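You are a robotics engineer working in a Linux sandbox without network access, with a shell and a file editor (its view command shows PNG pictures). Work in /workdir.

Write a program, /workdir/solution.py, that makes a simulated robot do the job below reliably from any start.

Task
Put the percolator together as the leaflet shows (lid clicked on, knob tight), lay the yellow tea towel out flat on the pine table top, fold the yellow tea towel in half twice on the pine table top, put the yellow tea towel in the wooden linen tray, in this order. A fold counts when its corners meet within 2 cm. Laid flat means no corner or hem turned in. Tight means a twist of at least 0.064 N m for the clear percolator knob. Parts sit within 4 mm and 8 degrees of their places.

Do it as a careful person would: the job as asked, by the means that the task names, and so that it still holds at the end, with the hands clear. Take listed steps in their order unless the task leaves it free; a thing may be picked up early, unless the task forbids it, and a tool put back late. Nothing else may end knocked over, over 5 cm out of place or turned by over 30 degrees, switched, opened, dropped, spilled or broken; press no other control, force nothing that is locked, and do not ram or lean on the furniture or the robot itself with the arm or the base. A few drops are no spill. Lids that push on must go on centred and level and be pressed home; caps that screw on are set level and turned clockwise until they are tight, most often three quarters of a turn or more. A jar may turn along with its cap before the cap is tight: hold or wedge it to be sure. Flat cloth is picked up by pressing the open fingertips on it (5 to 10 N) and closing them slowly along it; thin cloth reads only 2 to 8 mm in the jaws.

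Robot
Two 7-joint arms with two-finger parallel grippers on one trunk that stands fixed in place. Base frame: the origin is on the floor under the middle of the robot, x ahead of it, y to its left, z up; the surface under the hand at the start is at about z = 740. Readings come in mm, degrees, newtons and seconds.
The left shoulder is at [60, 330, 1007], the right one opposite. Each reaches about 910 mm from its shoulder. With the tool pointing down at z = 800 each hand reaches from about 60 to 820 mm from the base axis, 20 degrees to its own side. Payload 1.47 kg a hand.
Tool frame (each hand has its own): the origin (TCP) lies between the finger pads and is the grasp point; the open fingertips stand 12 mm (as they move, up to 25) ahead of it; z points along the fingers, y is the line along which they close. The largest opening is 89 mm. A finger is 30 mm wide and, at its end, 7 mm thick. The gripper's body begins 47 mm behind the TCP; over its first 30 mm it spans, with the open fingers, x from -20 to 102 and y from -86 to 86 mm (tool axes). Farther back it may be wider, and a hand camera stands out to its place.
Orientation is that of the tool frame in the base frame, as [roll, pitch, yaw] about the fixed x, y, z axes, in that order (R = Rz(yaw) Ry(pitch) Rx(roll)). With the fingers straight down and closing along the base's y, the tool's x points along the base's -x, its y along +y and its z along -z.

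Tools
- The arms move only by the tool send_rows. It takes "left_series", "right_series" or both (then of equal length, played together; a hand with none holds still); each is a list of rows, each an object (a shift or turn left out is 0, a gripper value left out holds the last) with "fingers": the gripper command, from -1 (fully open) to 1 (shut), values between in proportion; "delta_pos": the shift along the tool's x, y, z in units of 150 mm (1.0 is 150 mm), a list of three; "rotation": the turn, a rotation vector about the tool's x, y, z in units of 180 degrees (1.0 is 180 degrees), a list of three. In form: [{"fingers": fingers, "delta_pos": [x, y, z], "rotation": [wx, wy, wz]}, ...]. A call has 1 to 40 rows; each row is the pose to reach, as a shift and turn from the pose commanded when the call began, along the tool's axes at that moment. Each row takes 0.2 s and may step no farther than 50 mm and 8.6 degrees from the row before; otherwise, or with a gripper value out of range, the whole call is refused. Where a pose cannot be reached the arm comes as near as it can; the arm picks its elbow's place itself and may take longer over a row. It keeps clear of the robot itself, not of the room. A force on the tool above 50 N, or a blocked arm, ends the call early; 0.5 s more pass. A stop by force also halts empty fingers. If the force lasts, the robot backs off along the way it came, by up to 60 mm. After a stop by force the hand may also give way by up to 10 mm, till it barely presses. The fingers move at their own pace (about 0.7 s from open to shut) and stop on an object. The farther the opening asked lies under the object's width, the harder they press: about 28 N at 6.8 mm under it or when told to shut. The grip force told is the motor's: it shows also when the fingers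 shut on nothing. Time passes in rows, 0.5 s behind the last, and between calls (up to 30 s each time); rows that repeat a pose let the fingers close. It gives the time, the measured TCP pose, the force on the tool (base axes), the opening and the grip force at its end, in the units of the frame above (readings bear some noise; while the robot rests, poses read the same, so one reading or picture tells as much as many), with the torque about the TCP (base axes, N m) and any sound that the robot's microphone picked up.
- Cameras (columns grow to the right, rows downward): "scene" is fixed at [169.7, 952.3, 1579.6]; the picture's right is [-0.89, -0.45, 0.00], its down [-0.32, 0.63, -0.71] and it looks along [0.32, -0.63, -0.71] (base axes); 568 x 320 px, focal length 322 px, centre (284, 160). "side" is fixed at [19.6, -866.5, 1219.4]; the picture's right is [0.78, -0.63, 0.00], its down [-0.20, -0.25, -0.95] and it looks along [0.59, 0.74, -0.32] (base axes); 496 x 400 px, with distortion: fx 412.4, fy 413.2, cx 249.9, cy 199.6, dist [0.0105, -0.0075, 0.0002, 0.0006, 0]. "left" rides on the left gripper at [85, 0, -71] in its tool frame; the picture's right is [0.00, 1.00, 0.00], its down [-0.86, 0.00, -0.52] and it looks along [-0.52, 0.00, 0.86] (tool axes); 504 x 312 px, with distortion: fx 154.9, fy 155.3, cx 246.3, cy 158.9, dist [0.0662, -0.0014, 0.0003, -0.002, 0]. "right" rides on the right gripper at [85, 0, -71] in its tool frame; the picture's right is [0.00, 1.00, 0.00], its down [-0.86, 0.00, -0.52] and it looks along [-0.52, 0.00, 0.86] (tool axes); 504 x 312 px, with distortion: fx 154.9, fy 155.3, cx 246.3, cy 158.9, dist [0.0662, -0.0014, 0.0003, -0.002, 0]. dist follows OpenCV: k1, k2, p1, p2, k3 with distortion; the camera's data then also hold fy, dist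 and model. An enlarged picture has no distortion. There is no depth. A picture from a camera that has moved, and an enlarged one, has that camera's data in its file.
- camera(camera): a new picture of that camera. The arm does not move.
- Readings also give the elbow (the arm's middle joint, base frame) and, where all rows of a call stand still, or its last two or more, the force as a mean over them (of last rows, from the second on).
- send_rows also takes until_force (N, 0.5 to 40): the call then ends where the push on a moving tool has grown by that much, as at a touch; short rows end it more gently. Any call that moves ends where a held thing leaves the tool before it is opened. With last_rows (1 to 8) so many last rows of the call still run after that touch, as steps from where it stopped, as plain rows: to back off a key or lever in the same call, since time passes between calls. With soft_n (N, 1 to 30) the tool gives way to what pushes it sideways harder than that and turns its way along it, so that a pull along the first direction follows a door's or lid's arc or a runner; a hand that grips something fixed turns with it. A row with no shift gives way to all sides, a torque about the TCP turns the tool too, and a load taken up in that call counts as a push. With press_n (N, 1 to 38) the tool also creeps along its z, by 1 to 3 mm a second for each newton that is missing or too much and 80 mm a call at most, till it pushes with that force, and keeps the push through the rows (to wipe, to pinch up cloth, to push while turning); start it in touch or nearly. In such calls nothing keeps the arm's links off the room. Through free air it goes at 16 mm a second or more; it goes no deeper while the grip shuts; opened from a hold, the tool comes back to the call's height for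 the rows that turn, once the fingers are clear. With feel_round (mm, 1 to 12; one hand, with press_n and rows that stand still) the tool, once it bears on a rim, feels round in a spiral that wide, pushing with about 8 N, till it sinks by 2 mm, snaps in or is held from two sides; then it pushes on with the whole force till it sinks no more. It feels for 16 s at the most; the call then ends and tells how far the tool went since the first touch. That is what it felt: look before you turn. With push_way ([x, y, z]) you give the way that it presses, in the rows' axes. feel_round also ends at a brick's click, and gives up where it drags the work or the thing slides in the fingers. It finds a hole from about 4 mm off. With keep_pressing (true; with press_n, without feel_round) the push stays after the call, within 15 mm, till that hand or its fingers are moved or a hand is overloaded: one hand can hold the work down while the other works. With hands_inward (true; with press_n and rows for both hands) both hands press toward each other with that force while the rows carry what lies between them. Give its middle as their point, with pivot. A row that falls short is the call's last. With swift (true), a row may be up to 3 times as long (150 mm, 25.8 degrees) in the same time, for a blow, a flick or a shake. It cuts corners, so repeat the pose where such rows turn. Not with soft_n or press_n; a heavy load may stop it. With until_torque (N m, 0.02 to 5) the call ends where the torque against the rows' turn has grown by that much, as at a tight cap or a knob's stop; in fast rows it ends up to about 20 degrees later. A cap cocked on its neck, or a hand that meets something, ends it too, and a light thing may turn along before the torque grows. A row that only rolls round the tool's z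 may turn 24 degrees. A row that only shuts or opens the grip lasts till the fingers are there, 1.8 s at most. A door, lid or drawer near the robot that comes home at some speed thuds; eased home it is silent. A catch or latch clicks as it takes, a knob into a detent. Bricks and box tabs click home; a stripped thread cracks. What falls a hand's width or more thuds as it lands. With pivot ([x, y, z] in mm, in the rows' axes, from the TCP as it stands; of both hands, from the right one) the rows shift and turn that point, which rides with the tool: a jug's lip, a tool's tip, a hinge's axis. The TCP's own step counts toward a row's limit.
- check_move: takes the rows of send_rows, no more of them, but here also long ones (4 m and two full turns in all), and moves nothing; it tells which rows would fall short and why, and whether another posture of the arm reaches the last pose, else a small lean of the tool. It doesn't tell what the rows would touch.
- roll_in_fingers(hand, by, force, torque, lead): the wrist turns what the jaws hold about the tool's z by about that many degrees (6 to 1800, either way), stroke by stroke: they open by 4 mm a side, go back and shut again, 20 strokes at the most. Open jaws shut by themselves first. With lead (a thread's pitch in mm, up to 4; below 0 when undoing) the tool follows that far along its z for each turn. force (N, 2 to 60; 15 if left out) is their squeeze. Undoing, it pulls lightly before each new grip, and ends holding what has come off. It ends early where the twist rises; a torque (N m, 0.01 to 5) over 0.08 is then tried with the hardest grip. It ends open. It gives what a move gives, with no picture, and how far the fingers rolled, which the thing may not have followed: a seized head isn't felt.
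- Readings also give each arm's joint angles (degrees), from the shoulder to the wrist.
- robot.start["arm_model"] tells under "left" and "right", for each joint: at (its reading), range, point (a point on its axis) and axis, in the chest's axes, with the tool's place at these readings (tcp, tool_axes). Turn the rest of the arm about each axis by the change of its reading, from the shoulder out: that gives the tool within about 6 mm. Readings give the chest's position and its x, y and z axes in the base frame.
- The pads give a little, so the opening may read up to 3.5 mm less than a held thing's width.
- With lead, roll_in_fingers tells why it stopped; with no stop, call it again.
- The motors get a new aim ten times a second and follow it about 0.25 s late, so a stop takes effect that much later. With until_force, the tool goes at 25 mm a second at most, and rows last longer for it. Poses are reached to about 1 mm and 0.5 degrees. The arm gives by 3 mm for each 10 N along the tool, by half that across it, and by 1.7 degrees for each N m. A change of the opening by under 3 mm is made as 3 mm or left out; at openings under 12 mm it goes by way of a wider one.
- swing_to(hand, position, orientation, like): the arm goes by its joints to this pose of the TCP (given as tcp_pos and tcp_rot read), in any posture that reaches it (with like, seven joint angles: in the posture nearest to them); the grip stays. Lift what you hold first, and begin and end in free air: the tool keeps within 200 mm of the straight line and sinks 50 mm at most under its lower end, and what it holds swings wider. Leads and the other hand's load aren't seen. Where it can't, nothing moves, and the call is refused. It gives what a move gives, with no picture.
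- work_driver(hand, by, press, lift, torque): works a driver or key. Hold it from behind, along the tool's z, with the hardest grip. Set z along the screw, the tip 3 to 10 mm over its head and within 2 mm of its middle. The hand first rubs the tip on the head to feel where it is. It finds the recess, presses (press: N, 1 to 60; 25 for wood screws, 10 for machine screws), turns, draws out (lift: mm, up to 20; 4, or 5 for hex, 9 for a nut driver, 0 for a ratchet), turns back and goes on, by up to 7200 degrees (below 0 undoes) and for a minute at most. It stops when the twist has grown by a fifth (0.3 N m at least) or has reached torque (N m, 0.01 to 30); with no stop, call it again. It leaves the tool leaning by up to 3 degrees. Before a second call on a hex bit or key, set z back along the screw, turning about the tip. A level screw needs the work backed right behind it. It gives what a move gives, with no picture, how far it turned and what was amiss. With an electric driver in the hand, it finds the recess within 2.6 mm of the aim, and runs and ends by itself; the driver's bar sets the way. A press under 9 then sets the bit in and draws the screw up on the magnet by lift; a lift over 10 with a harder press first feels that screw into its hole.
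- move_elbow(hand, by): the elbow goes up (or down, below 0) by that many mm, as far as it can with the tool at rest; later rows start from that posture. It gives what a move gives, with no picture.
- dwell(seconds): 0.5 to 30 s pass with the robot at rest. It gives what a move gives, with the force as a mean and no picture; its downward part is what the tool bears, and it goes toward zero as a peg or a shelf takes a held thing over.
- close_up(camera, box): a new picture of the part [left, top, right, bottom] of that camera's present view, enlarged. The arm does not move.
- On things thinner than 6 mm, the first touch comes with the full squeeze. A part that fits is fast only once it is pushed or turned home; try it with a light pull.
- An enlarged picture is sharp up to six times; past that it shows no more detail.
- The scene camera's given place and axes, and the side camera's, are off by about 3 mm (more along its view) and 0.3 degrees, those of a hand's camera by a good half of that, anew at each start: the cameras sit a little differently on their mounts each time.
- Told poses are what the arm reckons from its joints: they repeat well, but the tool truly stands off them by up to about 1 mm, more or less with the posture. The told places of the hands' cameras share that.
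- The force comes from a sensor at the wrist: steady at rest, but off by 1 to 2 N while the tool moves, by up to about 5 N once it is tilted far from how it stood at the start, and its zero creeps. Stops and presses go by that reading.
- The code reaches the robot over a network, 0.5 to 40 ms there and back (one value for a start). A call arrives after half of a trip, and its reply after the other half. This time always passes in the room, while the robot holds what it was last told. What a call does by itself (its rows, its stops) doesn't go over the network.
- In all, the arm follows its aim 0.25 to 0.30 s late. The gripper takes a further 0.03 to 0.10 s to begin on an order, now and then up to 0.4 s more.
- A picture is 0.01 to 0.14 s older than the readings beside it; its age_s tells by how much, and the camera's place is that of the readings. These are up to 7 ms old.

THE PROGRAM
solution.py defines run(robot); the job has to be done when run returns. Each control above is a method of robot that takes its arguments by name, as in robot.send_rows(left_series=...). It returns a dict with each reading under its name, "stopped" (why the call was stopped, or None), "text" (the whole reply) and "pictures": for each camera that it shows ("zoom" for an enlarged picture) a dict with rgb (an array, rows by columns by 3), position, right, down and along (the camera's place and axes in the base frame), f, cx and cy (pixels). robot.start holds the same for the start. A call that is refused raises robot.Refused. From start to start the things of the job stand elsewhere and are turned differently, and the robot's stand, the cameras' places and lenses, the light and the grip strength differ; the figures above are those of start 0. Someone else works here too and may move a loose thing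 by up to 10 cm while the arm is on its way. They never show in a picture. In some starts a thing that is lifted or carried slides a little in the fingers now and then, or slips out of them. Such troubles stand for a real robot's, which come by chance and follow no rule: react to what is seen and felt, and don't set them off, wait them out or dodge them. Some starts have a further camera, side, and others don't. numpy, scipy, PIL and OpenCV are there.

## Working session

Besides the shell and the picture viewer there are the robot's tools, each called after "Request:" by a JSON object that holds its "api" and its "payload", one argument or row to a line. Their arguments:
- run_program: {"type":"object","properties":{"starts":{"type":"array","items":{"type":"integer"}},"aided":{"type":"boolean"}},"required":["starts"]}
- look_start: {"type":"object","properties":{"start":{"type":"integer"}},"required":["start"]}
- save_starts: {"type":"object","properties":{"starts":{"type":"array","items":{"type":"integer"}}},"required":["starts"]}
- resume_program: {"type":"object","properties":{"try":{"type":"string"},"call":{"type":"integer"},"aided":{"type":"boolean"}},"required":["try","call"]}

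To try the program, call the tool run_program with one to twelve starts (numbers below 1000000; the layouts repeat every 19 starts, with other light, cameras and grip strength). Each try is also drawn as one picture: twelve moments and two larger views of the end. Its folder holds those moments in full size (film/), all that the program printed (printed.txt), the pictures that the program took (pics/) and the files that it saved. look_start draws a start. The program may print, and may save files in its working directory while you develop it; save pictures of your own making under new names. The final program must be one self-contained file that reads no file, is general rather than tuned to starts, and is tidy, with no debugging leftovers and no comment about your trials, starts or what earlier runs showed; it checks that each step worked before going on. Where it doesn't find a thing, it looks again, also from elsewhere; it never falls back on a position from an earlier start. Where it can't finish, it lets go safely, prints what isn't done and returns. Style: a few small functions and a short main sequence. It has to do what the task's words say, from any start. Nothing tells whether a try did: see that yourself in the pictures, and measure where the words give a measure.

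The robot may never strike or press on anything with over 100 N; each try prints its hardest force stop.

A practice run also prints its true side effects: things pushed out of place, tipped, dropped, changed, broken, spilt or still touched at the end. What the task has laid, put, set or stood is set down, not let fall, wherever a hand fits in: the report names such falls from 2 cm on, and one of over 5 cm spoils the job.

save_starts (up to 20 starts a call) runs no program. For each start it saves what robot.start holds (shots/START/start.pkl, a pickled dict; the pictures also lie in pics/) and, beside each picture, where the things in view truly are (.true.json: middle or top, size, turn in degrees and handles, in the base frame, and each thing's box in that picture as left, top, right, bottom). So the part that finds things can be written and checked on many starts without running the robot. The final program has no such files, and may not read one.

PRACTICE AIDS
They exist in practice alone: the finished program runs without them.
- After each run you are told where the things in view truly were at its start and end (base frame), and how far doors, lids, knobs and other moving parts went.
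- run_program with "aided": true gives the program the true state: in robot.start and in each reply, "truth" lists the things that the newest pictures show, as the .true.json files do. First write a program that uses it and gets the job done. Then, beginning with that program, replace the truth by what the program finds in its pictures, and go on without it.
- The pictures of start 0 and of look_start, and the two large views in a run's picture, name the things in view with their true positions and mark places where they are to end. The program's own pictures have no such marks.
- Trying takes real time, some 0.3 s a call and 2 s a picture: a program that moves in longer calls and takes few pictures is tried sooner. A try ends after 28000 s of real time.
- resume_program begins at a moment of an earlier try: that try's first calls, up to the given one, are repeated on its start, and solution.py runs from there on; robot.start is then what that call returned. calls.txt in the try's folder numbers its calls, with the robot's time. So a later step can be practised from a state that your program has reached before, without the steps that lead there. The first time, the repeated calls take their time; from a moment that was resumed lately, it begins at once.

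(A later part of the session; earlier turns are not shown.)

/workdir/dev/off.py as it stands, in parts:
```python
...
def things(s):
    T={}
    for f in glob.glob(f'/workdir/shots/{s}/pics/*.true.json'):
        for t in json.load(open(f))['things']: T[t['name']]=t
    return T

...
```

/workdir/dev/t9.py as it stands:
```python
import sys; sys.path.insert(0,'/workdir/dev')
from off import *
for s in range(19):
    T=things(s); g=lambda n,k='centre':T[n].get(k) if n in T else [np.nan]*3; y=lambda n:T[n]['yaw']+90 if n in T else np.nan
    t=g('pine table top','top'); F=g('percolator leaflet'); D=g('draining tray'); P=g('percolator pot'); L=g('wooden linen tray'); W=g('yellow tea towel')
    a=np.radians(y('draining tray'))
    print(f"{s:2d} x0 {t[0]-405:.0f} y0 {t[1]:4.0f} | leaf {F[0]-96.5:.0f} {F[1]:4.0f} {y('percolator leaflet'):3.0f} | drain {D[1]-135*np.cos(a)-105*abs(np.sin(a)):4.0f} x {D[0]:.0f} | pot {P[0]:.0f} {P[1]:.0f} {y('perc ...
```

```bash
cd /workdir; cat dev/p3_parts_see.py dev/p5_percolator.py; cat dev/t10.py dev/t8.py dev/off.py
```

```text
# ---------------------------------------------------------------- seeing round parts

# A part's round edges: radius, height over its foot, and 1 where the pale side is the inner one.
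RINGS = {"pot": [(40.9, 125, -1)],
         "stem": [(25.2, 1, 1)],
         "tip": [(2.85, 128, 1)],
         "basket": [(36.2, 40, 1), (33.5, 40, -1), (4.2, 40, -1)],
         "spreader": [(37.2, 2, 1), (4.2, 12, -1)],
         "lid": [(45.1, 8, 1), (11.75, 25, -1)],
         "knob": [(17.35, 19.4, 1)]}
RINGS.update({"lid on": RINGS["lid"], "lid's rim": RINGS["lid"][:1]})


def paleness(rgb):
    """Steel and glass are pale in all three colours; wood and the teal tray lack one."""
    return np.log(rgb.min(-1).astype(np.float32) + 25.0)


def ring_scores(views, rings, low, high, z, cell):
    """How well each place suits the foot of a part with these rings, from -1 to 1."""
    margin = int(50 / cell)
    total = 0.0
    for radius, height, sign in rings:
        plan = Plan(views, np.subtract(low, margin * cell), np.add(high, margin * cell), z + height, cell)
        slope = np.array(np.gradient(cv2.GaussianBlur(paleness(plan.rgb), (0, 0), 0.7)))
        slope *= morph(plan.seen, cv2.MORPH_ERODE, 3) / (np.hypot(*slope) + 0.03)
        out = np.mgrid[-margin:margin + 1, -margin:margin + 1] * cell
        far = np.hypot(*out) + 1e-6
        band = np.exp(-0.5 * ((far - radius) / (0.6 * cell)) ** 2)
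        total = total - sign * sum(cv2.filter2D(s, -1, o / far * band / band.sum()) for s, o in zip(slope, out))
    inner = np.s_[margin:-margin, margin:-margin]
    return plan.xy[inner], total[inner] / len(rings)


def best_places(views, rings, z, count=2):
    """The places on the table's left half that suit these rings best."""
    xy, scores = ring_scores(views, rings, (190, 20), (760, 640), z, 1.5)
    peaks = scores == ndimage.maximum_filter(scores, 25)
    return [np.r_[place, z] for place in xy[peaks][np.argsort(-scores[peaks])[:count]]]


def ring_edges(view, ring, foot, reach):
    """The rays through the sharpest change of tone along each spoke of a ring."""
    radius, height, sign = ring
    spokes = toward(np.arange(0, 360, 5 if radius > 6 else 15)).T
    radii = radius + np.linspace(-reach, reach, 41)
    points = foot + np.dstack([radii[:, None, None] * spokes, np.full((len(radii), len(spokes)), height)])
    tones = cv2.remap(view.rgb.min(-1).astype(np.float32), view.project(points).astype(np.float32), None,
                      cv2.INTER_LINEAR, borderMode=cv2.BORDER_REPLICATE)
    change = -sign * ndimage.gaussian_filter1d(tones, 2.5, axis=0, order=1, mode="nearest")
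    return points[change.argmax(0), np.arange(len(spokes))] - view.eye


def fit_rings(view, rings, near, reach=12.0, level=False, drops=(0.0,)):
    """The foot of a part near this place, and the share of its edges that bear it out.

    Unless its `level` is known, the size of the rings tells how far away it is."""
    maps = [ring_scores([view], rings, near[:2] - reach, near[:2] + reach, near[2] - drop, 0.8) for drop in drops]
    best = np.argmax([scores.max() for _, scores in maps])
    xy, scores = maps[best]
    foot = np.r_[xy.reshape(-1, 2)[scores.argmax()], near[2] - drops[best]]
    for width in (2.0, 1.2, 1.2):
        edges = [ring_edges(view, ring, foot, width) for ring in rings]

        def misses(guess):
            z = near[2] if level else guess[2]
            return np.concatenate([
                np.linalg.norm(view.eye[:2] + rays[:, :2] * (z + height - view.eye[2]) / rays[:, 2:] - guess[:2], axis=1)
                - radius for rays, (radius, height, _) in zip(edges, rings)])

        fit = least_squares(misses, foot, loss="cauchy", f_scale=0.25)
        foot = np.r_[fit.x[:2], near[2] if level else fit.x[2]]
    return foot, float(np.mean(np.abs(fit.fun) < 0.45))


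# ---------------------------------------------------------------- the percolator

# In the leaflet's order: width in the jaws, height of the fingertips over the part's foot,
# the part's own height, and the height of its foot over the table once it is set in.
PARTS = {"stem": (8.0, 85.0, 128.0, 4.0),
         "basket": (13.5, 12.0, 40.0, 74.0),
         "spreader": (16.0, 3.5, 12.0, 114.0),
         "lid": (32.0, 15.0, 25.0, 119.0),
         "knob": (40.0, 8.0, 29.0, 137.0)}
OVER_POT = TABLE + 200.0


class Percolator:
    """The left hand's work on the percolator."""

    def __init__(self, arms):
        self.arms = arms
        self.places = {}

    def upright(self, xy, z, wrist=150.0):
        return pose(xy, z, self.arms.yaw_for("left", xy, wrist))

    def measure(self, name, near, reach=12.0, level=False, drops=(0.0,)):
        radius, height, _ = RINGS[name][0]
        shown = np.concatenate([circle(near + [0, 0, height - drop], radius + reach) for drop in drops])
        foot, share = fit_rings(self.arms.picture("left", shown), RINGS[name], near, reach, level, drops)
        log('   seen', name, foot, round(share, 2), 'near', near, [(t['centre'], t['tilt']) for t in self.arms.robot.seen if name in t['name']])  #DBG
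        return foot, share

    def look_down(self, xy, height):
        """Bring the camera straight over a place."""
        goal = self.upright(xy, height)
        goal[:2] += 72.0 * toward(goal[3])
        self.arms.travel({"left": goal}, max(height, OVER_POT))

    def likely_places(self, name):
        """Where it was last seen, then the best matches in pictures from several sides."""
        if name in self.places:
            yield self.places[name]
        z = TABLE + {"pot": 0.0, "lid on": PARTS["lid"][3]}.get(name, 4.0)
        for stand in ((400, 330), (340, 180), (380, 500)):
            self.arms.travel({"left": self.upright(stand, TABLE + 440)}, OVER_POT + 100)
            views = [self.arms.picture("left", patch((x, stand[1] - 250), (x + 290, stand[1] + 250), z + 40))
                     for x in (450, 200)]
            for other in PARTS.keys() - self.places.keys() - {name}:
                self.places[other] = best_places(views, RINGS[other], TABLE + 4.0)[0]
            yield from best_places(views, RINGS[name], z)

    def find(self, name, height=TABLE + 165):
        for near in self.likely_places(name):
            self.look_down(near, height)
            foot, share = self.measure(name, near, level=name == "knob")
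            if share > 0.7 and abs(foot[2] - near[2]) < 10:
                self.places[name] = foot
                return foot
        raise Failed(f"the percolator's {name} was not found")

    def calibrate(self):
        """Learn how the camera sits on the hand, from the pot's rim seen from opposite sides."""
        pot, seen = self.find("pot", OVER_POT + 60), []
        for wrist in (-30.0, 150.0):
            self.arms.travel({"left": self.upright(pot, OVER_POT + 60, wrist)}, OVER_POT + 60)
            seen.append(self.measure("pot", pot))
        (first, share), (second, other_share) = seen
        shift = np.r_[(first - second)[:2] / 2, TABLE - (first + second)[2] / 2]
        if min(share, other_share) < 0.7 or norm(shift) > 12:
            raise Failed("the pot's rim was not seen clearly")
        self.arms.camera_shift["left"] += self.arms.axes("left").T @ shift
        self.places["pot"] = second + shift
        log('shift', self.arms.camera_shift['left'])  #DBG

    def pick(self, name):
        """Grip a part; returns how far its foot hangs under the TCP."""
        arms, (width, tips, tall, _) = self.arms, PARTS[name]
        foot = self.find(name)
        hang = tips + fingertip(width)
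        grip = self.upright(foot, foot[2] + hang)
        arms.travel({"left": raised(grip, tall - tips + 14)}, TABLE + 165, gap=width + 14)
        seen, share = self.measure(name, foot)
        if share < 0.5 or norm(seen - foot) > 7:
            raise Failed(f"the {name} is no longer where it was")
        arms.move({"left": grip}, speed=25, until_force=6)
        if arms.place("left")[2] < grip[2] + 4:
            arms.fingers(["left"], 0)
        say(arms, name + ' held', 'left')  #DBG
        self.check_hold(name)
        return arms.place("left")[2] - foot[2]

    def holds(self, name):
        return abs(self.arms.gap("left") - PARTS[name][0]) < 4

    def check_hold(self, name):
        if not self.holds(name):
            raise Failed(f"the percolator's {name} is not in the hand")

    def target(self, name, height):
        """The axis that the part has to go down on."""
        if name == "knob":
            self.places.setdefault("lid on", self.places["pot"] + [0, 0, PARTS["lid"][3]])
            return self.find("lid on", height)
        pot = self.find("pot", height)
        if name in ("basket", "spreader"):
            return self.stem_tip(pot)
        return pot

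    def stem_tip(self, pot):
        tip, share = self.measure("tip", np.r_[pot[:2], TABLE + PARTS["stem"][3]], reach=6.0, level=True)
        return tip if share > 0.6 else pot

    def lower(self, name, hang):
        """Carry the part over the pot and lower it to its seat; returns whether it got there."""
        arms, seat = self.arms, TABLE + PARTS[name][3]
        height = max(seat + 30, TABLE + 155) + hang
        axis = self.target(name, max(height, OVER_POT))
        self.check_hold(name)
        arms.travel({"left": self.upright(axis, height)}, height, speed=120)
        offset = np.array([0.0, 0.0, -hang])
        if name != "knob":
            foot, share = self.measure(name, arms.place("left") + offset, reach=7.0, drops=np.arange(-2.0, 32.0, 2.0))
            offset = foot - arms.place("left") if share > 0.5 else offset
        self.check_hold(name)
        home = self.upright(axis - offset, seat - offset[2])
        arms.move({"left": raised(home, height - home[2])})
        touched = arms.move({"left": raised(home, -4)}, speed=25, until_force=5)
        say(arms, f'down {offset} high {arms.place("left")[2] - home[2]:.1f}', 'left')  #DBG
        if touched and arms.place("left")[2] > home[2] + 3.5 and name == "knob":
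            arms.fingers(["left"], [0], press_n=8, feel_round=3)
        self.check_hold(name)
        return touched and arms.place("left")[2] < home[2] + (24 if name == "knob" else 3.5)

    def click_lid(self):
        for force in (14, 22, 30, 38):
            self.arms.fingers(["left"], [0] * 7, press_n=force)
            say(self.arms, f'pressed {force}', 'left')  #DBG
            if "snap" in str(self.arms.now.get("heard")):
                return

    def regrip_knob(self, stand):
        """Grip the knob afresh, a little toward the pot's first stand so that the pot does not wander."""
        arms, (width, tips, _, seat) = self.arms, PARTS["knob"]
        height = TABLE + seat + tips + 3 + fingertip(width)
        arms.fingers(["left"], width + 20)
        arms.move({"left": self.upright(self.places["lid on"], height)})
        axis, share = self.measure("lid's rim", self.places["lid on"], reach=8.0, level=True)
        axis = self.places["lid on"] = axis if share > 0.5 else self.places["lid on"]
        arms.move({"left": self.upright(axis + np.clip(0.4 * (stand - axis), -2.5, 2.5), height)})
        arms.fingers(["left"], 0)
        self.check_hold("knob")

    def twist(self, angle, spin, press, **options):
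        """Turn clockwise, pressing down so that the pot stays; returns the turn that was made."""
        arms = self.arms
        arms.fingers(["left"], [0, 0], press_n=press)
        yaw = arms.aim["left"][3]
        arms.move({"left": turned(arms.aim["left"], -angle)}, spin=spin, press_n=press, **options)
        say(arms, f'turn {arms.now["left_ft_torque"]}', 'left'); knob_truth(arms)  #DBG
        return yaw - arms.aim["left"][3]

    def is_tight(self):
        """Draw the knob on in small turns, and read the twist at rest."""
        for _ in range(4):
            self.twist(3.0, spin=8, press=22)
            if self.arms.now["left_ft_torque"][2] > 0.22:
                return True
        return False

    def screw_knob(self):
        total, stand = 0.0, self.places["lid on"]
        for _ in range(20):
            self.regrip_knob(stand)
            total += self.twist(75.0, spin=25, press=14, until_torque=0.14)
            if (self.arms.now["stopped"] or self.arms.now["left_ft_torque"][2] > 0.12) and self.is_tight():
                if total > 250:
                    return
                total += self.twist(-30.0, spin=25, press=14)
        raise Failed("the percolator's knob did not get tight")

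    def let_go(self, name):
        self.arms.fingers(["left"], PARTS[name][0] + 14)
        self.arms.move({"left": raised(self.arms.aim["left"], 45)}, speed=120)

    def put_back(self, name, hang):
        """Stand the part where it was taken from, if the hand still has it."""
        if self.holds(name):
            stand = self.upright(self.places[name], self.places[name][2] + hang)
            self.arms.travel({"left": raised(stand, 40)}, OVER_POT + 60)
            self.arms.move({"left": raised(stand, -4)}, speed=25, until_force=4)
        self.let_go(name)

    def is_home(self, name):
        pot, seat = self.places["pot"], TABLE + PARTS[name][3]
        self.look_down(pot, OVER_POT + 10)
        foot, share = self.measure("tip" if name == "stem" else name, np.r_[pot[:2], seat], level=name == "stem")
        return share > 0.6 and norm((foot - pot)[:2]) < 10 and abs(foot[2] - seat) < 4

    def fit(self, name):
        hang = self.pick(name)
        try:
            if not any(self.lower(name, hang) for _ in range(4)):
                raise Failed(f"the percolator's {name} does not go in")
        except Failed:
            self.put_back(name, hang)
            raise
        if name == "lid":
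            self.click_lid()
        if name != "knob":
            self.let_go(name)
            if not self.is_home(name):
                raise Failed(f"the percolator's {name} does not sit in its place")


def persist(step, *arguments, tries=4):
    """Do a step, and begin it anew where it fails."""
    for left in reversed(range(tries)):
        try:
            return step(*arguments)
        except Failed as trouble:
            log('TROUBLE', trouble)  #DBG
            if not left:
                raise


def assemble_percolator(arms):
    percolator = Percolator(arms)
    arms.swing("left", percolator.upright((400, 330), TABLE + 440))
    persist(percolator.calibrate)
    for name in PARTS:
        persist(percolator.fit, name)
    percolator.screw_knob()
    percolator.let_go("knob")


import sys,glob,numpy as np,cv2
sys.path.insert(0,'dev')
ns={}
exec(open('dev/p0_head.py').read()+open('dev/p2_view.py').read()+open('dev/p4_towel_see.py').read(),ns); ns['log']=lambda *a:0
class P(ns['Plan']):
    def __init__(s,d):
        s.rgb,s.seen,s.low,s.cell=d['rgb'],d['seen'],d['low'],1.0
        s.xy=np.stack(np.meshgrid(s.low[0]+np.arange(s.rgb.shape[0]),s.low[1]+np.arange(s.rgb.shape[1]),indexing='ij'),-1)
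def sight(f):
    d=np.load(f); p=P(d); z=d['zone']
    return ns['Sight'](p,(p.xy[...,0]>z[0]+2)&(p.xy[...,0]<z[2]-2)),d
if __name__=='__main__':
    ims=[];n=0
    for f in sorted(sum([glob.glob(g) for g in sys.argv[1:]],[])):
        S,d=sight(f)
        for c in d['true']:
            if c[2]>765 or not (c[:2]>S.plan.low+5).all(): continue
            n+=1
            out=-cv2.pointPolygonTest(S.outline.astype(np.float32),c[:2].tolist(),True)
            if out>7:
                im=S.plan.rgb.copy(); q=(S.outline-S.plan.low).round().astype(int)[::3]; im[q[:,0],q[:,1]]=(0,0,255)
                i,j=(c[:2]-S.plan.low).astype(int); cv2.circle(im,(int(j),int(i)),2,(255,0,0),1)
                im=cv2.copyMakeBorder(im,50,50,50,50,0)[i:i+100,j:j+100][::-1,::-1,::-1]
                im=cv2.resize(im,(230,230),interpolation=cv2.INTER_CUBIC); cv2.putText(im,f.split('start')[1][:-5]+' %d'%out,(2,12),0,0.45,(0,0,0),1); ims.append(im)
    print(n,len(ims)); ims=ims[:24]
    ims+= [np.zeros_like(ims[0])]*(-len(ims)%8)
    cv2.imwrite('m0.png',np.vstack([np.hstack(ims[k:k+8]) for k in range(0,len(ims),8)]))
import sys,time; sys.path.insert(0,'/workdir/dev')
from off import *
g=ns('p0_head','p1_arms','p2_view','p4_towel_see')
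ims=[]; w=int(sys.argv[1]); fs=sum([sorted(glob.glob(p)) for p in sys.argv[2:]],[])
for f in fs:
    P,al,tr=loadq(f,g); t=time.time(); S=g['Sight'](P,al); im=P.rgb.copy()
    px=lambda w: tuple(int(k) for k in (w[:2]-P.low)[::-1])
    cv2.polylines(im,[np.array([px(p) for p in S.outline])],True,(0,0,255),2)
    for t_ in S.tips: cv2.line(im,px(t_.point),px(t_.point+30*g['toward'](t_.inward)),(255,0,0),2)
    im=cv2.resize(im[::-1,::-1],(w,int(w*.68)),interpolation=cv2.INTER_AREA); cv2.putText(im,f[5:].replace('_start',':').replace('/q',':')[:10],(2,12),0,0.42,(0,0,0),1); ims.append(im)
print(time.time()-t); sheet(ims,1900//w)
import sys,json,glob,pickle,numpy as np,cv2
from PIL import Image
sys.path.insert(0,'/workdir')
def loadpic(f):
    d=json.load(open(f[:-4]+'.json')); d['rgb']=np.array(Image.open(f).convert('RGB')); return d
def ns(*parts):
    g={}
    for p in parts: exec(compile(open(f'/workdir/dev/{p}.py').read(),p,'exec'),g)
    return g
def sheet(ims,cols,out='/workdir/m0.png',w=None):
    ims=[cv2.cvtColor(i,cv2.COLOR_GRAY2RGB) if i.ndim==2 else i for i in ims]
    if w: ims=[cv2.resize(i,(w,int(i.shape[0]*w/i.shape[1])),interpolation=cv2.INTER_AREA) for i in ims]
    H=max(i.shape[0] for i in ims);W=max(i.shape[1] for i in ims); R=(len(ims)+cols-1)//cols
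    o=np.zeros((H*R,W*cols,3),np.uint8)
    for k,i in enumerate(ims): o[k//cols*H:k//cols*H+i.shape[0],k%cols*W:k%cols*W+i.shape[1]]=i
    Image.fromarray(o).save(out)
def things(s):
    T={}
    for f in glob.glob(f'/workdir/shots/{s}/pics/*.true.json'):
        for t in json.load(open(f))['things']: T[t['name']]=t
    return T

def loadq(f,g):
    d=np.load(f); P=g['Plan'].__new__(g['Plan']); P.rgb=d['rgb']; P.seen=d['seen']; P.low=d['low']; P.cell=1.0
    P.xy=np.stack(np.meshgrid(P.low[0]+np.arange(P.rgb.shape[0]),P.low[1]+np.arange(P.rgb.shape[1]),indexing='ij'),-1)
    z=d['zone']; return P,(P.xy[...,0]>z[0]+2)&(P.xy[...,0]<z[2]-2),d['true']
```

```bash
cd /workdir; ./ev.py 039 270; python3 dev/t9.py
```

```text
== 0 |1  0.206 r3.5 |2  0.274 l10.8 W388/10.1/2.8 |3  0.5 [0.62 0.37 -0.45] r0.0 ! not in the hand |4  0.521 [0.61 0.29 -0.36] r3.1 |5  0.371 l2.4 W489/2.4/3.1 |6  0.239 [-0.39] r0.0 ! not in the hand |7  0.248 [-0.42] r4.5 |8  0.3 STOP t 329 l [516 -11. 757 69 -0 0. ] F [0 0 0. ] gap 74 0 3 left hand: the held thing left the tool; the commanded pose is now the STOP t 329 r [464 -240 969 -29 0 0] F [0 0 -0] gap 2 27 3 left hand: the held thing left the tool; the commanded pose is now the l74.9 W491/74.9/2.4 |9  0.235 r7.3 |10  0.395 l2.8 W477/2.8/3.5 |11  0.538 [1.05 0.69] HEM [38 80] 44 SHORT ['l' [354 25 789] [353 25 788 134 1 1] 'r' [611 -237 795] [611 -238 779 -71 0 0]] [] l2.4 r26.9 W435/2.4/26.9 |12  0.285 SHORT ['r' [574 134 958] [612 222 814 15 0 0]] ['row 16: the arm is stretched; short by 10 mm and 1 degrees'] ! out of reach SHORT ['r' [573 135 960] [330 -450 1080 -70 0 0]] ['ow 1: the arm is stretched; short by 39 mm and 0 degrees'] |13  0.29
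== 14 |1  0.203 r3.6 |2  0.411 l11.2 W466/10.8/3.6 |3  0.506 [1.02 0.7 -0.44] <0 [27 -37 27 -37] 3 130 185> HEM [80 38] -48 l11.2 r2.4 W403/11.6/2.4 |4  0.973 [1.18] <0 [0 -4 -15 -6] 4 9 9> HEM [38 38] -4 l2.4 r1.6 W406/2.4/1.6 |5  0.978 [1.14] <0 [1 -7 -10 -3] 4 8 7> FOLD1 l2.0 r5.6 {2:3} |6  0.493 [1.15] <3 [0 -8 7. -4] 6 8 9> FOLD2 l2.4 r1.2 |7  0.197 SHORT ['l' [224 -211 785] [224 -211 849 -3 2 0] 'r' [372 -219 793] [371 -219 849 -183 -2 0]] ['ow 4: the arm would meet the other arm; short by 9  |8  0.256 <3 [31 -15 -11 2] 11 7 10> r2.8 {2:30} |9  0.341 [-0.48] l4.8 W385/4.8/2.8 {2:25} |10  0.357 [0.78 0.63 -0.01] HEM [38 38] 23 l7.6 r2.8 W414/2.8/2.8 {2:7} |11  0.495 [1.14 1.14] HEM [38 38] 178 l5.6 r3.2 W415/2.4/3.2 {2:7} |12  0.493 [1.17]
== 2 |1  0.218 STOP t 44 l [330. 450. 1079 69 -0 -0] F [0 0 -0] gap 88 0 3 right hand: the held thing left the tool; the commanded pose is now the STOP t 44 r [507 -223 757 -83. -0 -0. ] F [-0 -0 0] gap 74 0 3 right hand: the held thing left the tool; the commanded pose is now the r74.5 |2  0.218 l6.5 W490/6.1/74.5 |3  0.211 r2.5 |4  0.252 STOP t 155 l [404 -88 758 68 0. -0. ] F [-0 0. 0] gap 73 0 3 left hand: the held thing left the tool; the commanded pose is now the STOP t 155 r [416 -432 970 -31. 0 0] F [0. 0 -0] gap 2 28 3 left hand: the held thing left the tool; the commanded pose is now the l73.2 W491/74.5/2.5 |5  0.247 STOP t 205 l [330 450 1079 69 0. -0] F [-0 0 0] gap 88 0 8 right hand: the held thing left the tool; the commanded pose is now the STOP t 205 r [513 -439 771 -69 0 -0] F [-0 0 4] gap 54 1 8 right hand: the held thing left the tool; the commanded pose is now the r54.0 |6  0.241 TROUBLE trails too short |7  0.257 r7.2 |8  0.274 l0.0 ! not in the hand |9  0.236 STOP t 322 l [330 450. 1079 70. -0 -0] F [-0 0 -0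] gap 88 0 4 right hand: the held thing left the tool; the commanded pose is now the STOP t 322 r [375 -129 759 -121 0. -0. ] F [0 0 -0] gap 69 0 4 right hand: the held thing left the tool; the commanded pose is now the r69.9 |10  0.234 l2.9 W490/2.9/70.5 |11  0.292 r2.5 |12  0.333 STOP t 439 l [463 -77 757. 73. -0 0] F [-0 0. -0] gap 75 0 3 left hand: the held thing left the tool; the commanded pose is now the STOP t 439 r [415 -434 970. -31 -0 -0] F [0 0 -0] gap 2 7 3 left hand: the held thing left the tool; the commanded pose is now the l75.2 W491/75.2/2.1 |13  0.227 r9.7 |14  0.244 STOP t 532 l [419 -106. 758 86 -0 0] F [-0 0 -0] gap 74 0 3 left hand: the held thing left the tool; the commanded pose is now the STOP t 532 r [420 -430 964 -31. -0 -0] F [0 0 -3] gap 10 27 3 left hand: the held thing left the tool; the commanded pose is now the l74.5 W287/75.2/10.4 |15  0.239 r1.1 STOP t 596 l [329 450. 1080. 69 0 -0] F [-0 0 0] gap 88 0 20 right hand: the held thing left the tool; the commanded pose is now th STOP t 596 r [438 -96 1216 -58 28 26] F [1 -0 -0] gap 0 21 20 right hand: the held thing left the tool; the commanded pose is now th TROUBLE could not be carried on |16  0.203
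== 4 |1  0.191 r5.8 |2  0.165 l2.9 W428/2.9/5.1 |3  0.362 [0.1 -0.05] r3.2 |4  0.179 l3.2 W330/3.2/2.9 |5  0.314 [0.48 -0.71] r7.7 |6  0.117 l2.6 W406/2.6/7.7 |7  0.456 [0.49 0.48 0.01] <0 [-13 -15 -13 -15] 26 161 182> r1.9 |8  0.334 l2.9 W490/2.6/1.9 |9  0.556 [1.0 0.68 -0.03] HEM [38 80] 38 l2.9 r22.4 W436/2.9/6.4 STOP t 424 l [596 119 771 84 -0 0] F [-0 0 0] gap 2 24 31 right hand: the force on the tool passed its limit at 50 N the readin STOP t 424 r [601 -310 785 -120 0 0] F [-1 -0 -2] gap 6 24 31 right hand: the force on the tool passed its limit at 50 N the readin TROUBLE could not be carried on |10  0.296 r13.1 |11  0.346 l3.8 W444/3.8/2.9 |12  0.551 [0.87 0.23 -0.02] <0 [19 -38 19 -38] 18 119 134> HEM [80 38] -29 l13.1 r5.1 W401/12.8/2.6 STOP t 559 l [633 103 770 79 -0 0. ] F [-0 0 0] gap 20 0 4 right hand: the force on the tool passed its limit at 59 N the reading STOP t 559 r [616 -294 770. -82 -0 -0] F [0 0 -0] gap 11 0 4 right hand: the force on the tool passed its limit at 59 N the reading |13  0.846 [1.17] <0 [6 -44 -40 -40] 12 23 9> HEM [38 38] -6 l2.6 r2.6 W408/2.6/2.6 |14  0.979 [1.18 0.99]
 0 x0 265 y0   98 | leaf 674   98   0 | drain  275 x 415 | pot 642 453 -110 | linen 506 -154  -2 | towel 495 66
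 1 x0 nan y0  nan | leaf 564  111  -5 | drain  263 x 343 | pot 595 433  -15 | linen 448 -256   8 | towel 445 68
 2 x0 215 y0  -52 | leaf nan  nan nan | drain   81 x 373 | pot 570 303   85 | linen 427 -305  24 | towel 436 -98
 3 x0 265 y0   -2 | leaf nan  nan nan | drain  164 x 406 | pot 641 378  130 | linen nan nan nan | towel 508 -11
 4 x0 265 y0   -2 | leaf 670  -23  -1 | drain  171 x 387 | pot 597 314  -53 | linen 485 -324   5 | towel 431 -59
 5 x0 215 y0   98 | leaf 618  105   1 | drain  281 x 341 | pot 557 432  156 | linen 436 -236  -4 | towel 452 87
 6 x0 215 y0  -52 | leaf 590  -55  -2 | drain  128 x 343 | pot 581 331  137 | linen 396 -347   4 | towel 452 -98
 7 x0 215 y0   -2 | leaf 600  -21  -3 | drain  144 x 343 | pot 583 284  156 | linen 399 -338  -8 | towel 450 -7
 8 x0 215 y0   -2 | leaf 594   -3   4 | drain  172 x 340 | pot 560 366    5 | linen 447 -363  -1 | towel 485 4
 9 x0 215 y0   -2 | leaf 580   32  -3 | drain  144 x 358 | pot 585 344    6 | linen 409 -358   2 | towel 461 15
10 x0 215 y0   -2 | leaf 604  -25  -2 | drain  155 x 349 | pot 586 320 -130 | linen 379 -332   5 | towel 428 -73
11 x0 215 y0   98 | leaf 616   83  -1 | drain  245 x 373 | pot 592 484   75 | linen 406 -227   0 | towel 403 50
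12 x0 215 y0   -2 | leaf 624   -2   0 | drain  198 x 344 | pot 561 339  -48 | linen 452 -253   7 | towel 452 -18
13 x0 215 y0   48 | leaf 624   48   0 | drain  220 x 346 | pot 539 284  103 | linen 421 -290  -7 | towel 446 49
14 x0 215 y0   98 | leaf 574  143  10 | drain  269 x 378 | pot 592 458  -95 | linen 430 -255  -7 | towel 423 42
15 x0 265 y0   -2 | leaf nan  nan nan | drain  121 x 405 | pot 606 266   86 | linen 463 -290  11 | towel 463 -31
16 x0 215 y0   -2 | leaf 624   -2   0 | drain  195 x 345 | pot 595 311  -80 | linen 416 -283 -26 | towel 385 -25
17 x0 215 y0   48 | leaf 600   47  -3 | drain  243 x 337 | pot 551 424  -40 | linen 386 -236  -6 | towel 483 62
18 x0 nan y0  nan | leaf 570  105   8 | drain  268 x 344 | pot 590 469 -137 | linen 378 -229  -2 | towel 401 71
```

View /workdir/m0.png

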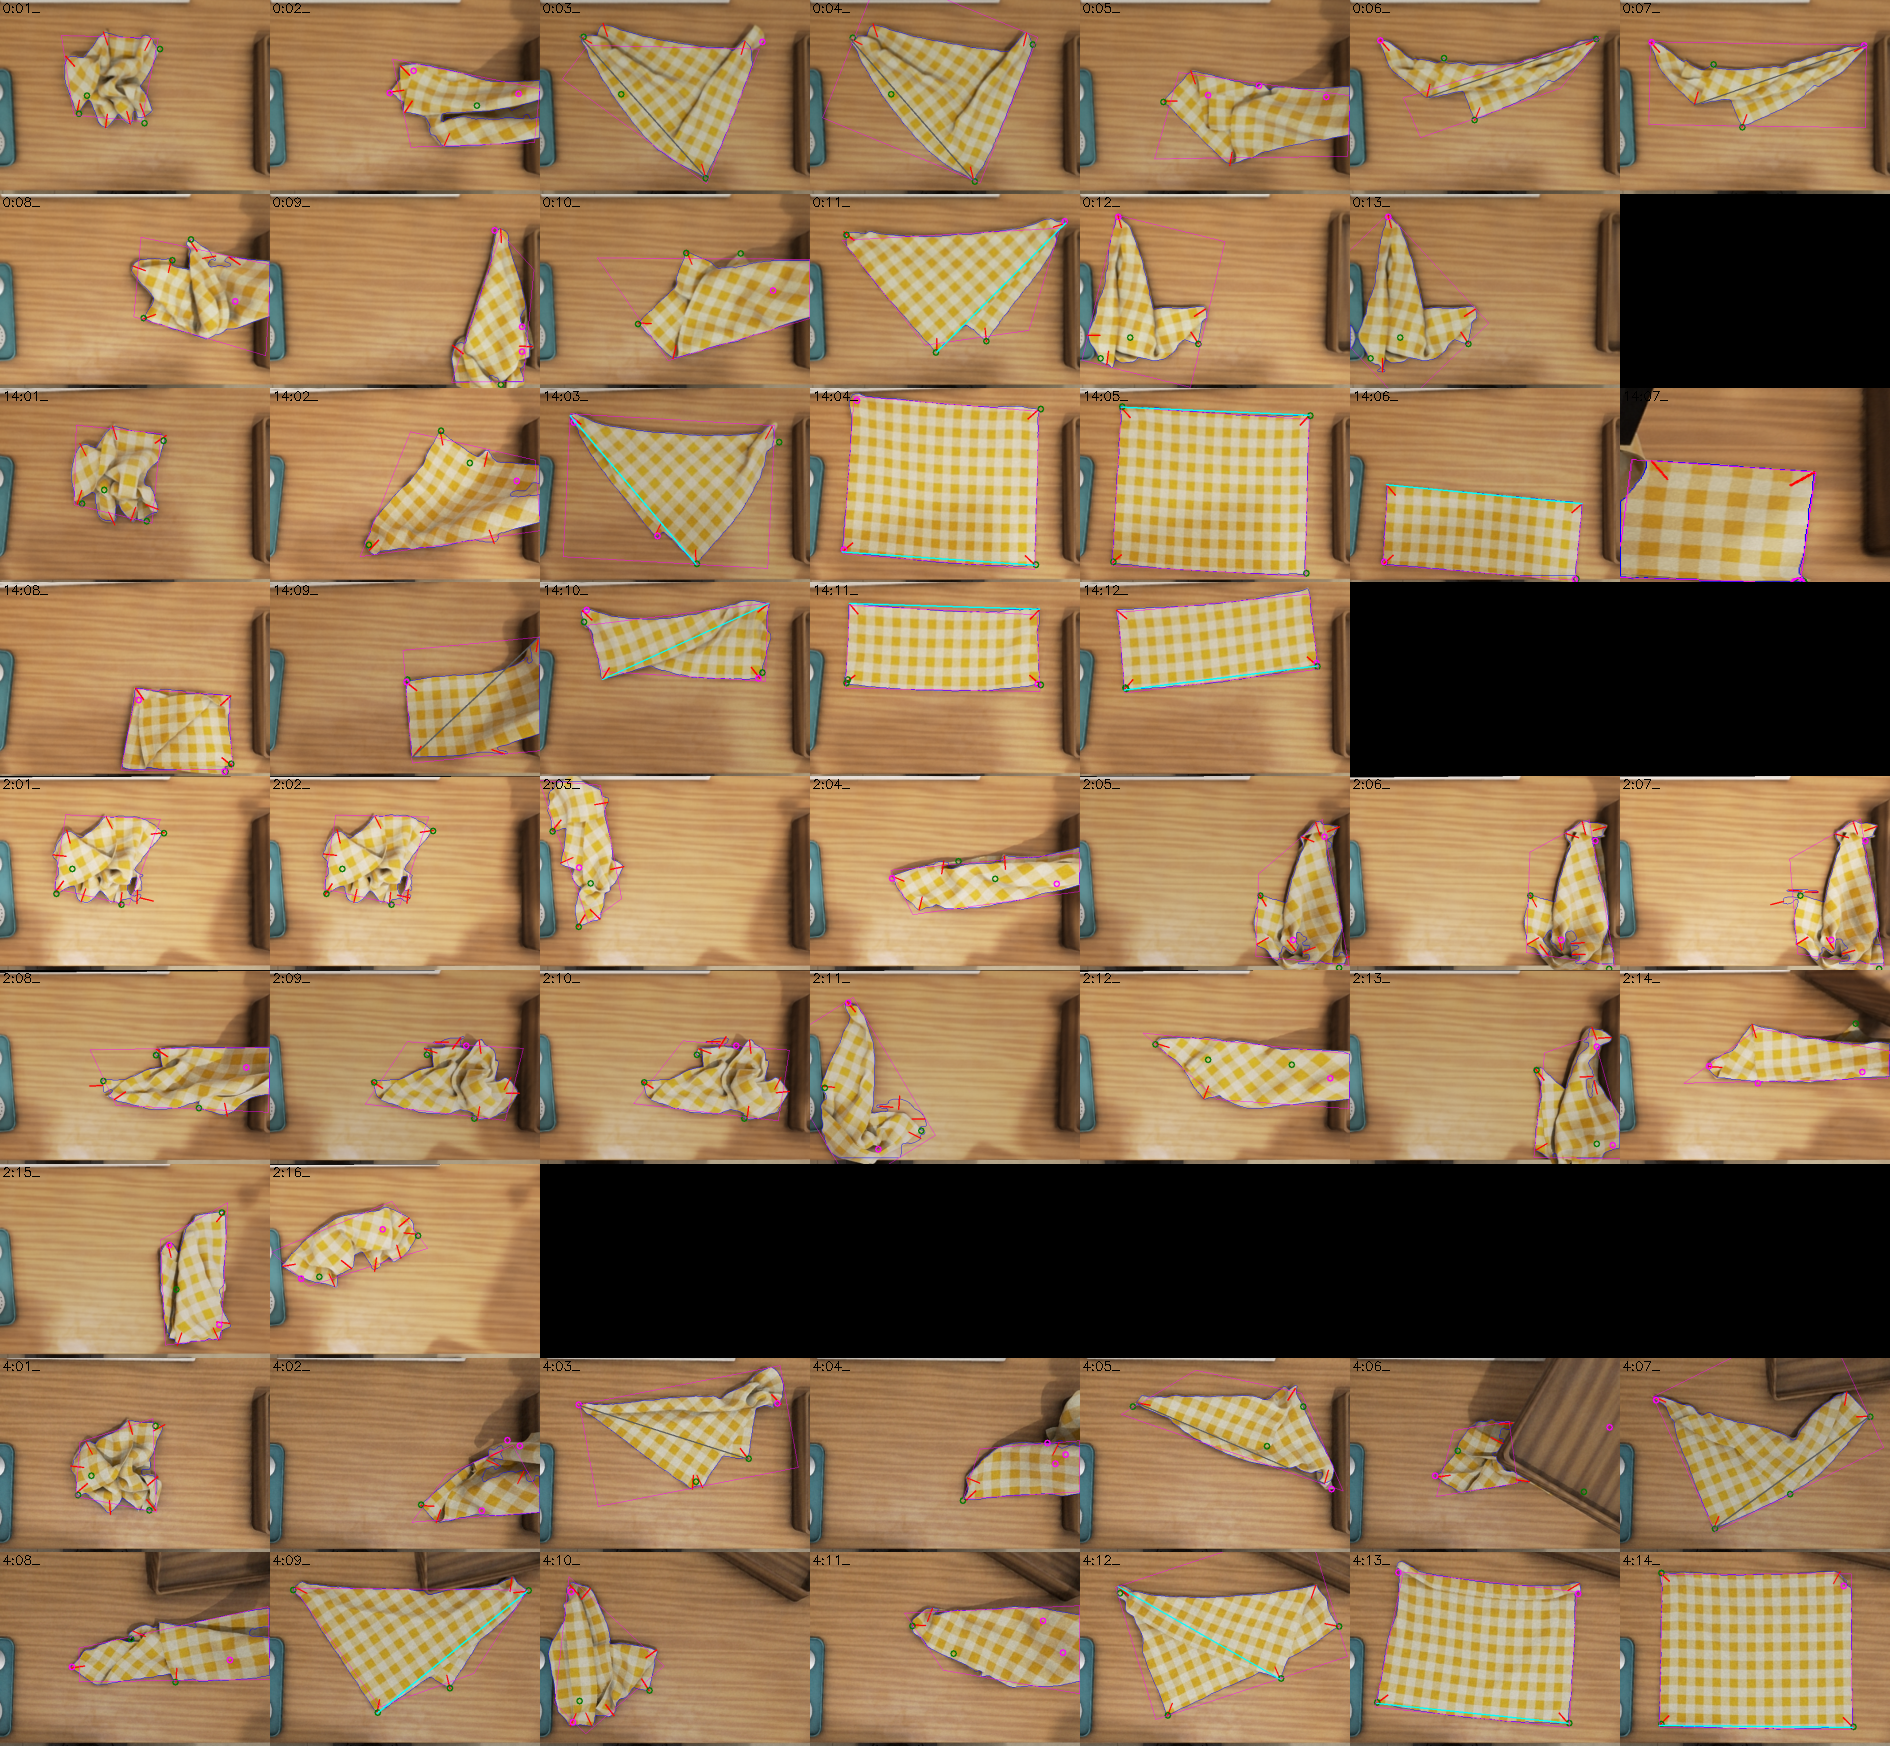

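```bash
cd /workdir; ls shots/0 shots/0/pics; python3 - <<'E'
import sys; sys.path.insert(0,'dev')
from off import *
import glob
fs=[f'shots/{s}/pics/000_scene.png' for s in (0,2,4,14)]
print(glob.glob('shots/0/pics/*'))
T=things(2)
for k,t in T.items(): print(k,{a:b for a,b in t.items() if a in('centre','top','size','yaw','foot_top_z','top_z')})
E
```

```text
shots/0:
pics
start.pkl

shots/0/pics:
000_left.json
000_left.png
000_left.true.json
000_right.json
000_right.png
000_right.true.json
000_scene.json
000_scene.png
000_scene.true.json
000_side.json
000_side.png
000_side.true.json
['shots/0/pics/000_scene.png', 'shots/0/pics/000_left.json', 'shots/0/pics/000_left.png', 'shots/0/pics/000_side.true.json', 'shots/0/pics/000_scene.json', 'shots/0/pics/000_scene.true.json', 'shots/0/pics/000_right.true.json', 'shots/0/pics/000_right.png', 'shots/0/pics/000_left.true.json', 'shots/0/pics/000_side.json', 'shots/0/pics/000_right.json', 'shots/0/pics/000_side.png']
percolator pot {'centre': [570.0, 303.0, 802.0], 'size': [145.0, 92.0, 125.0], 'yaw': 85.0, 'foot_top_z': [740.0, 865.0]}
pump stem {'centre': [438.0, 140.0, 808.0], 'size': [50.0, 50.0, 128.0], 'yaw': -85.0, 'foot_top_z': [744.0, 872.0]}
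grounds basket {'centre': [427.0, 232.0, 764.0], 'size': [73.0, 73.0, 40.0], 'yaw': -85.0, 'foot_top_z': [744.0, 784.0]}
spreader plate {'centre': [327.0, 146.0, 750.0], 'size': [75.0, 75.0, 12.0], 'yaw': -85.0, 'foot_top_z': [744.0, 756.0]}
percolator lid {'centre': [321.0, 271.0, 756.0], 'size': [90.0, 90.0, 25.0], 'yaw': -85.0, 'foot_top_z': [744.0, 769.0]}
clear percolator knob {'centre': [423.0, 321.0, 758.0], 'size': [41.0, 41.0, 29.0], 'yaw': -85.0, 'foot_top_z': [744.0, 773.0]}
yellow tea towel {'centre': [436.0, -98.0, 770.0], 'top_z': 823.0}
pine table top {'top': [620.0, -52.0, 740.0], 'size': [995.0, 810.0], 'yaw': 90.0}
linen box {'top': [427.0, -305.0, 746.0], 'size': [213.0, 273.0], 'yaw': -66.0}
draining tray {'centre': [373.0, 225.0, 746.0], 'size': [270.0, 210.0, 12.0], 'yaw': -85.0, 'foot_top_z': [740.0, 752.0]}
wooden linen tray {'centre': [427.0, -305.0, 762.0], 'size': [225.0, 285.0, 45.0], 'yaw': -66.0, 'foot_top_z': [740.0, 785.0]}
```

```bash
cd /workdir; grep -h "shut\|HEM\|FOLD\|zone" runs/039_start0/log.txt runs/039_start14/log.txt | cut -c9-150; ls runs/039_start14 | head -50 | tr '\n' ' '; tail -c 1500 runs/039_start14/calls.txt
```

```text
zone [ 265.  -255.3] [673.5 274.7]
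shut t 54.8 r [578.  -13.6 766.2 -28.5   0.4   0.3] F [1.  1.  6.8] gap 3.5 2.8 q [  12   43   24   93  -22   48 -107] 
shut t 86.9 l [485.7  13.9 769.   97.4   0.2  -0.2] F [-0.4 -1.4  6.4] gap 10.8 26.6 q [ 21  29  16 114 -13  38 -37] 
shut t 135.7 r [337.5 -44.3 766.2 -72.3   0.1   0. ] F [ 0.  -1.2  6.9] gap 0.0 23.0 q [-10  17  53 143 -29  30 -41] 
shut t 167.8 r [ 311.6  -47.8  765.9 -167.7    0.3    0.3] F [ 0.1 -0.9  6.9] gap 3.1 8.5 q [-46 -52  98 142  70  56 -12] 
shut t 208.8 l [462.3  98.9 766.1  90.9   0.3  -0.1] F [-1.7  0.6  8. ] gap 2.4 27.7 q [  9  20  20 130 -14  31 -49] 
shut t 259.5 r [ 464.6   14.4  768.5 -112.7    0.6    0.2] F [ 0.8 -1.7  7. ] gap 0.0 20.2 q [  3  36  40 113 -34  43  -4] 
shut t 299.9 r [ 427.5   30.4  766.  -201.2    0.6   -0.1] F [1.1 0.  6.7] gap 4.5 4.7 q [-79 -50 117 114  57  54  29] 
shut t 329.5 l [516.7 -11.  757.6  69.8  -0.1   0. ] F [0.4 0.3 0. ] gap 74.9 0.5 q [ 22  37  16 104 -15  42 -64] stopped in row 3 (left hand)
shut t 387.1 r [ 560.1 -207.3  767.5  -87.5    0.3   -0.2] F [ 0.4 -0.1  6.4] gap 7.3 7.2 q [ -5  28  19 118 -15  36 -68] 
shut t 426.0 l [398.4  66.4 764.8  88.2   0.1  -0.1] F [-1.9 -0.2  7.3] gap 2.8 28.1 q [ 12  16  25 137 -14  29 -44] 
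HEM [38, 80] 44
shut t 478.9 l [368.8  36.  766.4 134.3   1.2   0.9] F [-1.7 -0.6  8.1] gap 2.4 27.7 q [ 16  16  27 138 -18  29  12] 
shut t 478.9 r [ 613.6 -237.4  791.9  -71.    -1.3   -1.1] F [1.4 0.4 6.4] gap 26.9 20.7 q [ -4  32  16 104 -13  47 -91] 
zone [ 215.  -260.8] [605.  269.2]
shut t 65.6 r [501.5 -43.8 766.5 -56.4   0.2   0.2] F [-0.5 -0.5  7. ] gap 3.6 4.5 q [  6  31  28 115 -23  39 -75] 
shut t 99.3 l [290.3  66.5 765.1 135.   -0.1   0.1] F [-3.   4.  12.6] gap 11.2 25.6 q [-20   9  65 153 -19  25  18] 
HEM [80, 38] -48
shut t 147.0 l [541.3 219.9 765.1  51.7   0.1  -0.1] F [-0.3  0.   6.4] gap 11.2 27.0 q [  -1   24   14  123  -10   34 -108] 
shut t 147.0 r [ 275.1  -50.5  766.2 -133.9    1.4   -1.1] F [-1.2  2.2  6.6] gap 2.4 27.9 q [-36 -55  96 147  72  57 -42] 
HEM [38, 38] -4
shut t 196.5 l [297.6 216.3 766.   84.7   1.9  -0.4] F [ 0.3 -0.3  4.3] gap 2.4 28.0 q [ -7 -15  41 171  27  21 -87] 
shut t 196.5 r [ 270.2 -181.4  766.1  -87.8    1.8    0.2] F [-1.9 -1.4 11.5] gap 1.6 28.0 q [  4 -16  41 172  27  21 -74] 
FOLD1
shut t 243.1 l [547.5 200.5 765.9  87.4  -1.1  -0.1] F [1.3 0.7 7.7] gap 2.0 26.1 q [  0  26  15 119 -10  37 -71] 
shut t 243.1 r [ 523.3 -190.9  766.3  -92.4   -1.2    0.3] F [ 1.5 -0.4  6.7] gap 5.6 3.6 q [ -8  24  24 124 -16  36 -60] 
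FOLD2
shut t 283.7 l [254.3 199.8 767.3  -4.1   3.5  -1.4] F [3.8 2.1 7. ] gap 2.4 28.1 q [  37  -20   -5  179   -8   18 -144] 
shut t 283.7 r [ 397.5  192.2  766.9 -184.2   -3.2   -0.6] F [-3.9  0.2  8. ] gap 1.2 28.2 q [-86 -63 122  82  57  70  32] 
shut t 329.8 r [ 344.5 -174.5  767.5 -140.3    0.3   -0.1] F [-0.5  0.6  7.1] gap 2.8 24.3 q [-53 -12  88 158  29  25 -32] 
shut t 364.5 l [389.2 -20.  766.2  51.    0.3  -0.1] F [0.9 1.1 7.8] gap 4.8 28.0 q [ 18  24  28 126 -21  34 -67] 
HEM [38, 38] 23
shut t 412.6 l [441.  158.1 769.  101.7   2.1   0.4] F [-0.9 -0.2  7. ] gap 7.6 20.9 q [ -3  13  26 141 -16  26 -42] 
shut t 412.6 r [ 558.5 -176.3  767.7   -7.6    0.4    1.5] F [-1.3 -0.9  6.8] gap 2.8 27.6 q [   5   27   12  117   -8   36 -151] 
HEM [38, 38] 178
shut t 458.4 l [542.2 205.9 767.   87.6  -1.4   0.1] F [2.  0.  6.9] gap 5.6 3.2 q [  0  25  15 121 -10  37 -71] 
shut t 458.4 r [ 531.  -192.9  767.4  -91.5   -1.1    0.1] F [1.1 1.1 6.1] gap 3.2 27.7 q [ -8  25  24 122 -16  36 -61] 
calls.txt film film.png log.txt p01_.png p02_.png p03_.png p04_.png p05_.png p06_.png p07_.png p08_.png p09_.png p10_.png p11_.png p12_.png pics printed.txt q01_.npz q02_.npz q03_.npz q04_.npz q05_.npz q06_.npz q07_.npz q08_.npz q09_.npz q10_.npz q11_.npz q12_.npz solution.py nd_rows
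148 331.0 s send_rows
149 337.1 s send_rows
150 338.6 s dwell
151 344.2 s send_rows
152 347.4 s send_rows
153 347.4 s camera
154 347.4 s close_up
155 351.2 s send_rows
156 352.2 s send_rows
157 353.4 s send_rows
158 355.1 s send_rows
159 356.5 s send_rows
160 364.5 s send_rows
161 365.7 s send_rows
162 367.1 s send_rows
163 371.6 s send_rows
164 374.8 s send_rows
165 381.4 s send_rows
166 382.4 s send_rows
167 384.7 s send_rows
168 389.3 s send_rows
169 390.6 s swing_to
170 394.0 s send_rows
171 394.8 s swing_to
172 398.2 s send_rows
173 398.2 s camera
174 398.2 s close_up
175 403.1 s send_rows
176 404.3 s send_rows
177 405.5 s send_rows
178 406.7 s send_rows
179 408.4 s send_rows
180 409.8 s send_rows
181 412.6 s send_rows
182 413.8 s send_rows
183 415.1 s send_rows
184 418.5 s send_rows
185 422.2 s send_rows
186 428.9 s send_rows
187 429.9 s send_rows
188 432.3 s send_rows
189 435.9 s send_rows
190 436.7 s swing_to
191 440.2 s send_rows
192 441.1 s swing_to
193 444.5 s send_rows
194 444.5 s camera
195 444.5 s close_up
196 449.0 s send_rows
197 450.1 s send_rows
198 451.3 s send_rows
199 452.5 s send_rows
200 454.3 s send_rows
201 455.6 s send_rows
202 458.4 s send_rows
203 459.6 s send_rows
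204 461.1 s send_rows
205 464.5 s send_rows
206 468.2 s send_rows
207 475.0 s send_rows
208 477.0 s send_rows
209 479.4 s send_rows
210 482.9 s send_rows
211 483.9 s swing_to
212 487.5 s send_rows
213 488.3 s swing_to
214 491.7 s send_rows
215 491.7 s camera
216 491.7 s close_up
```

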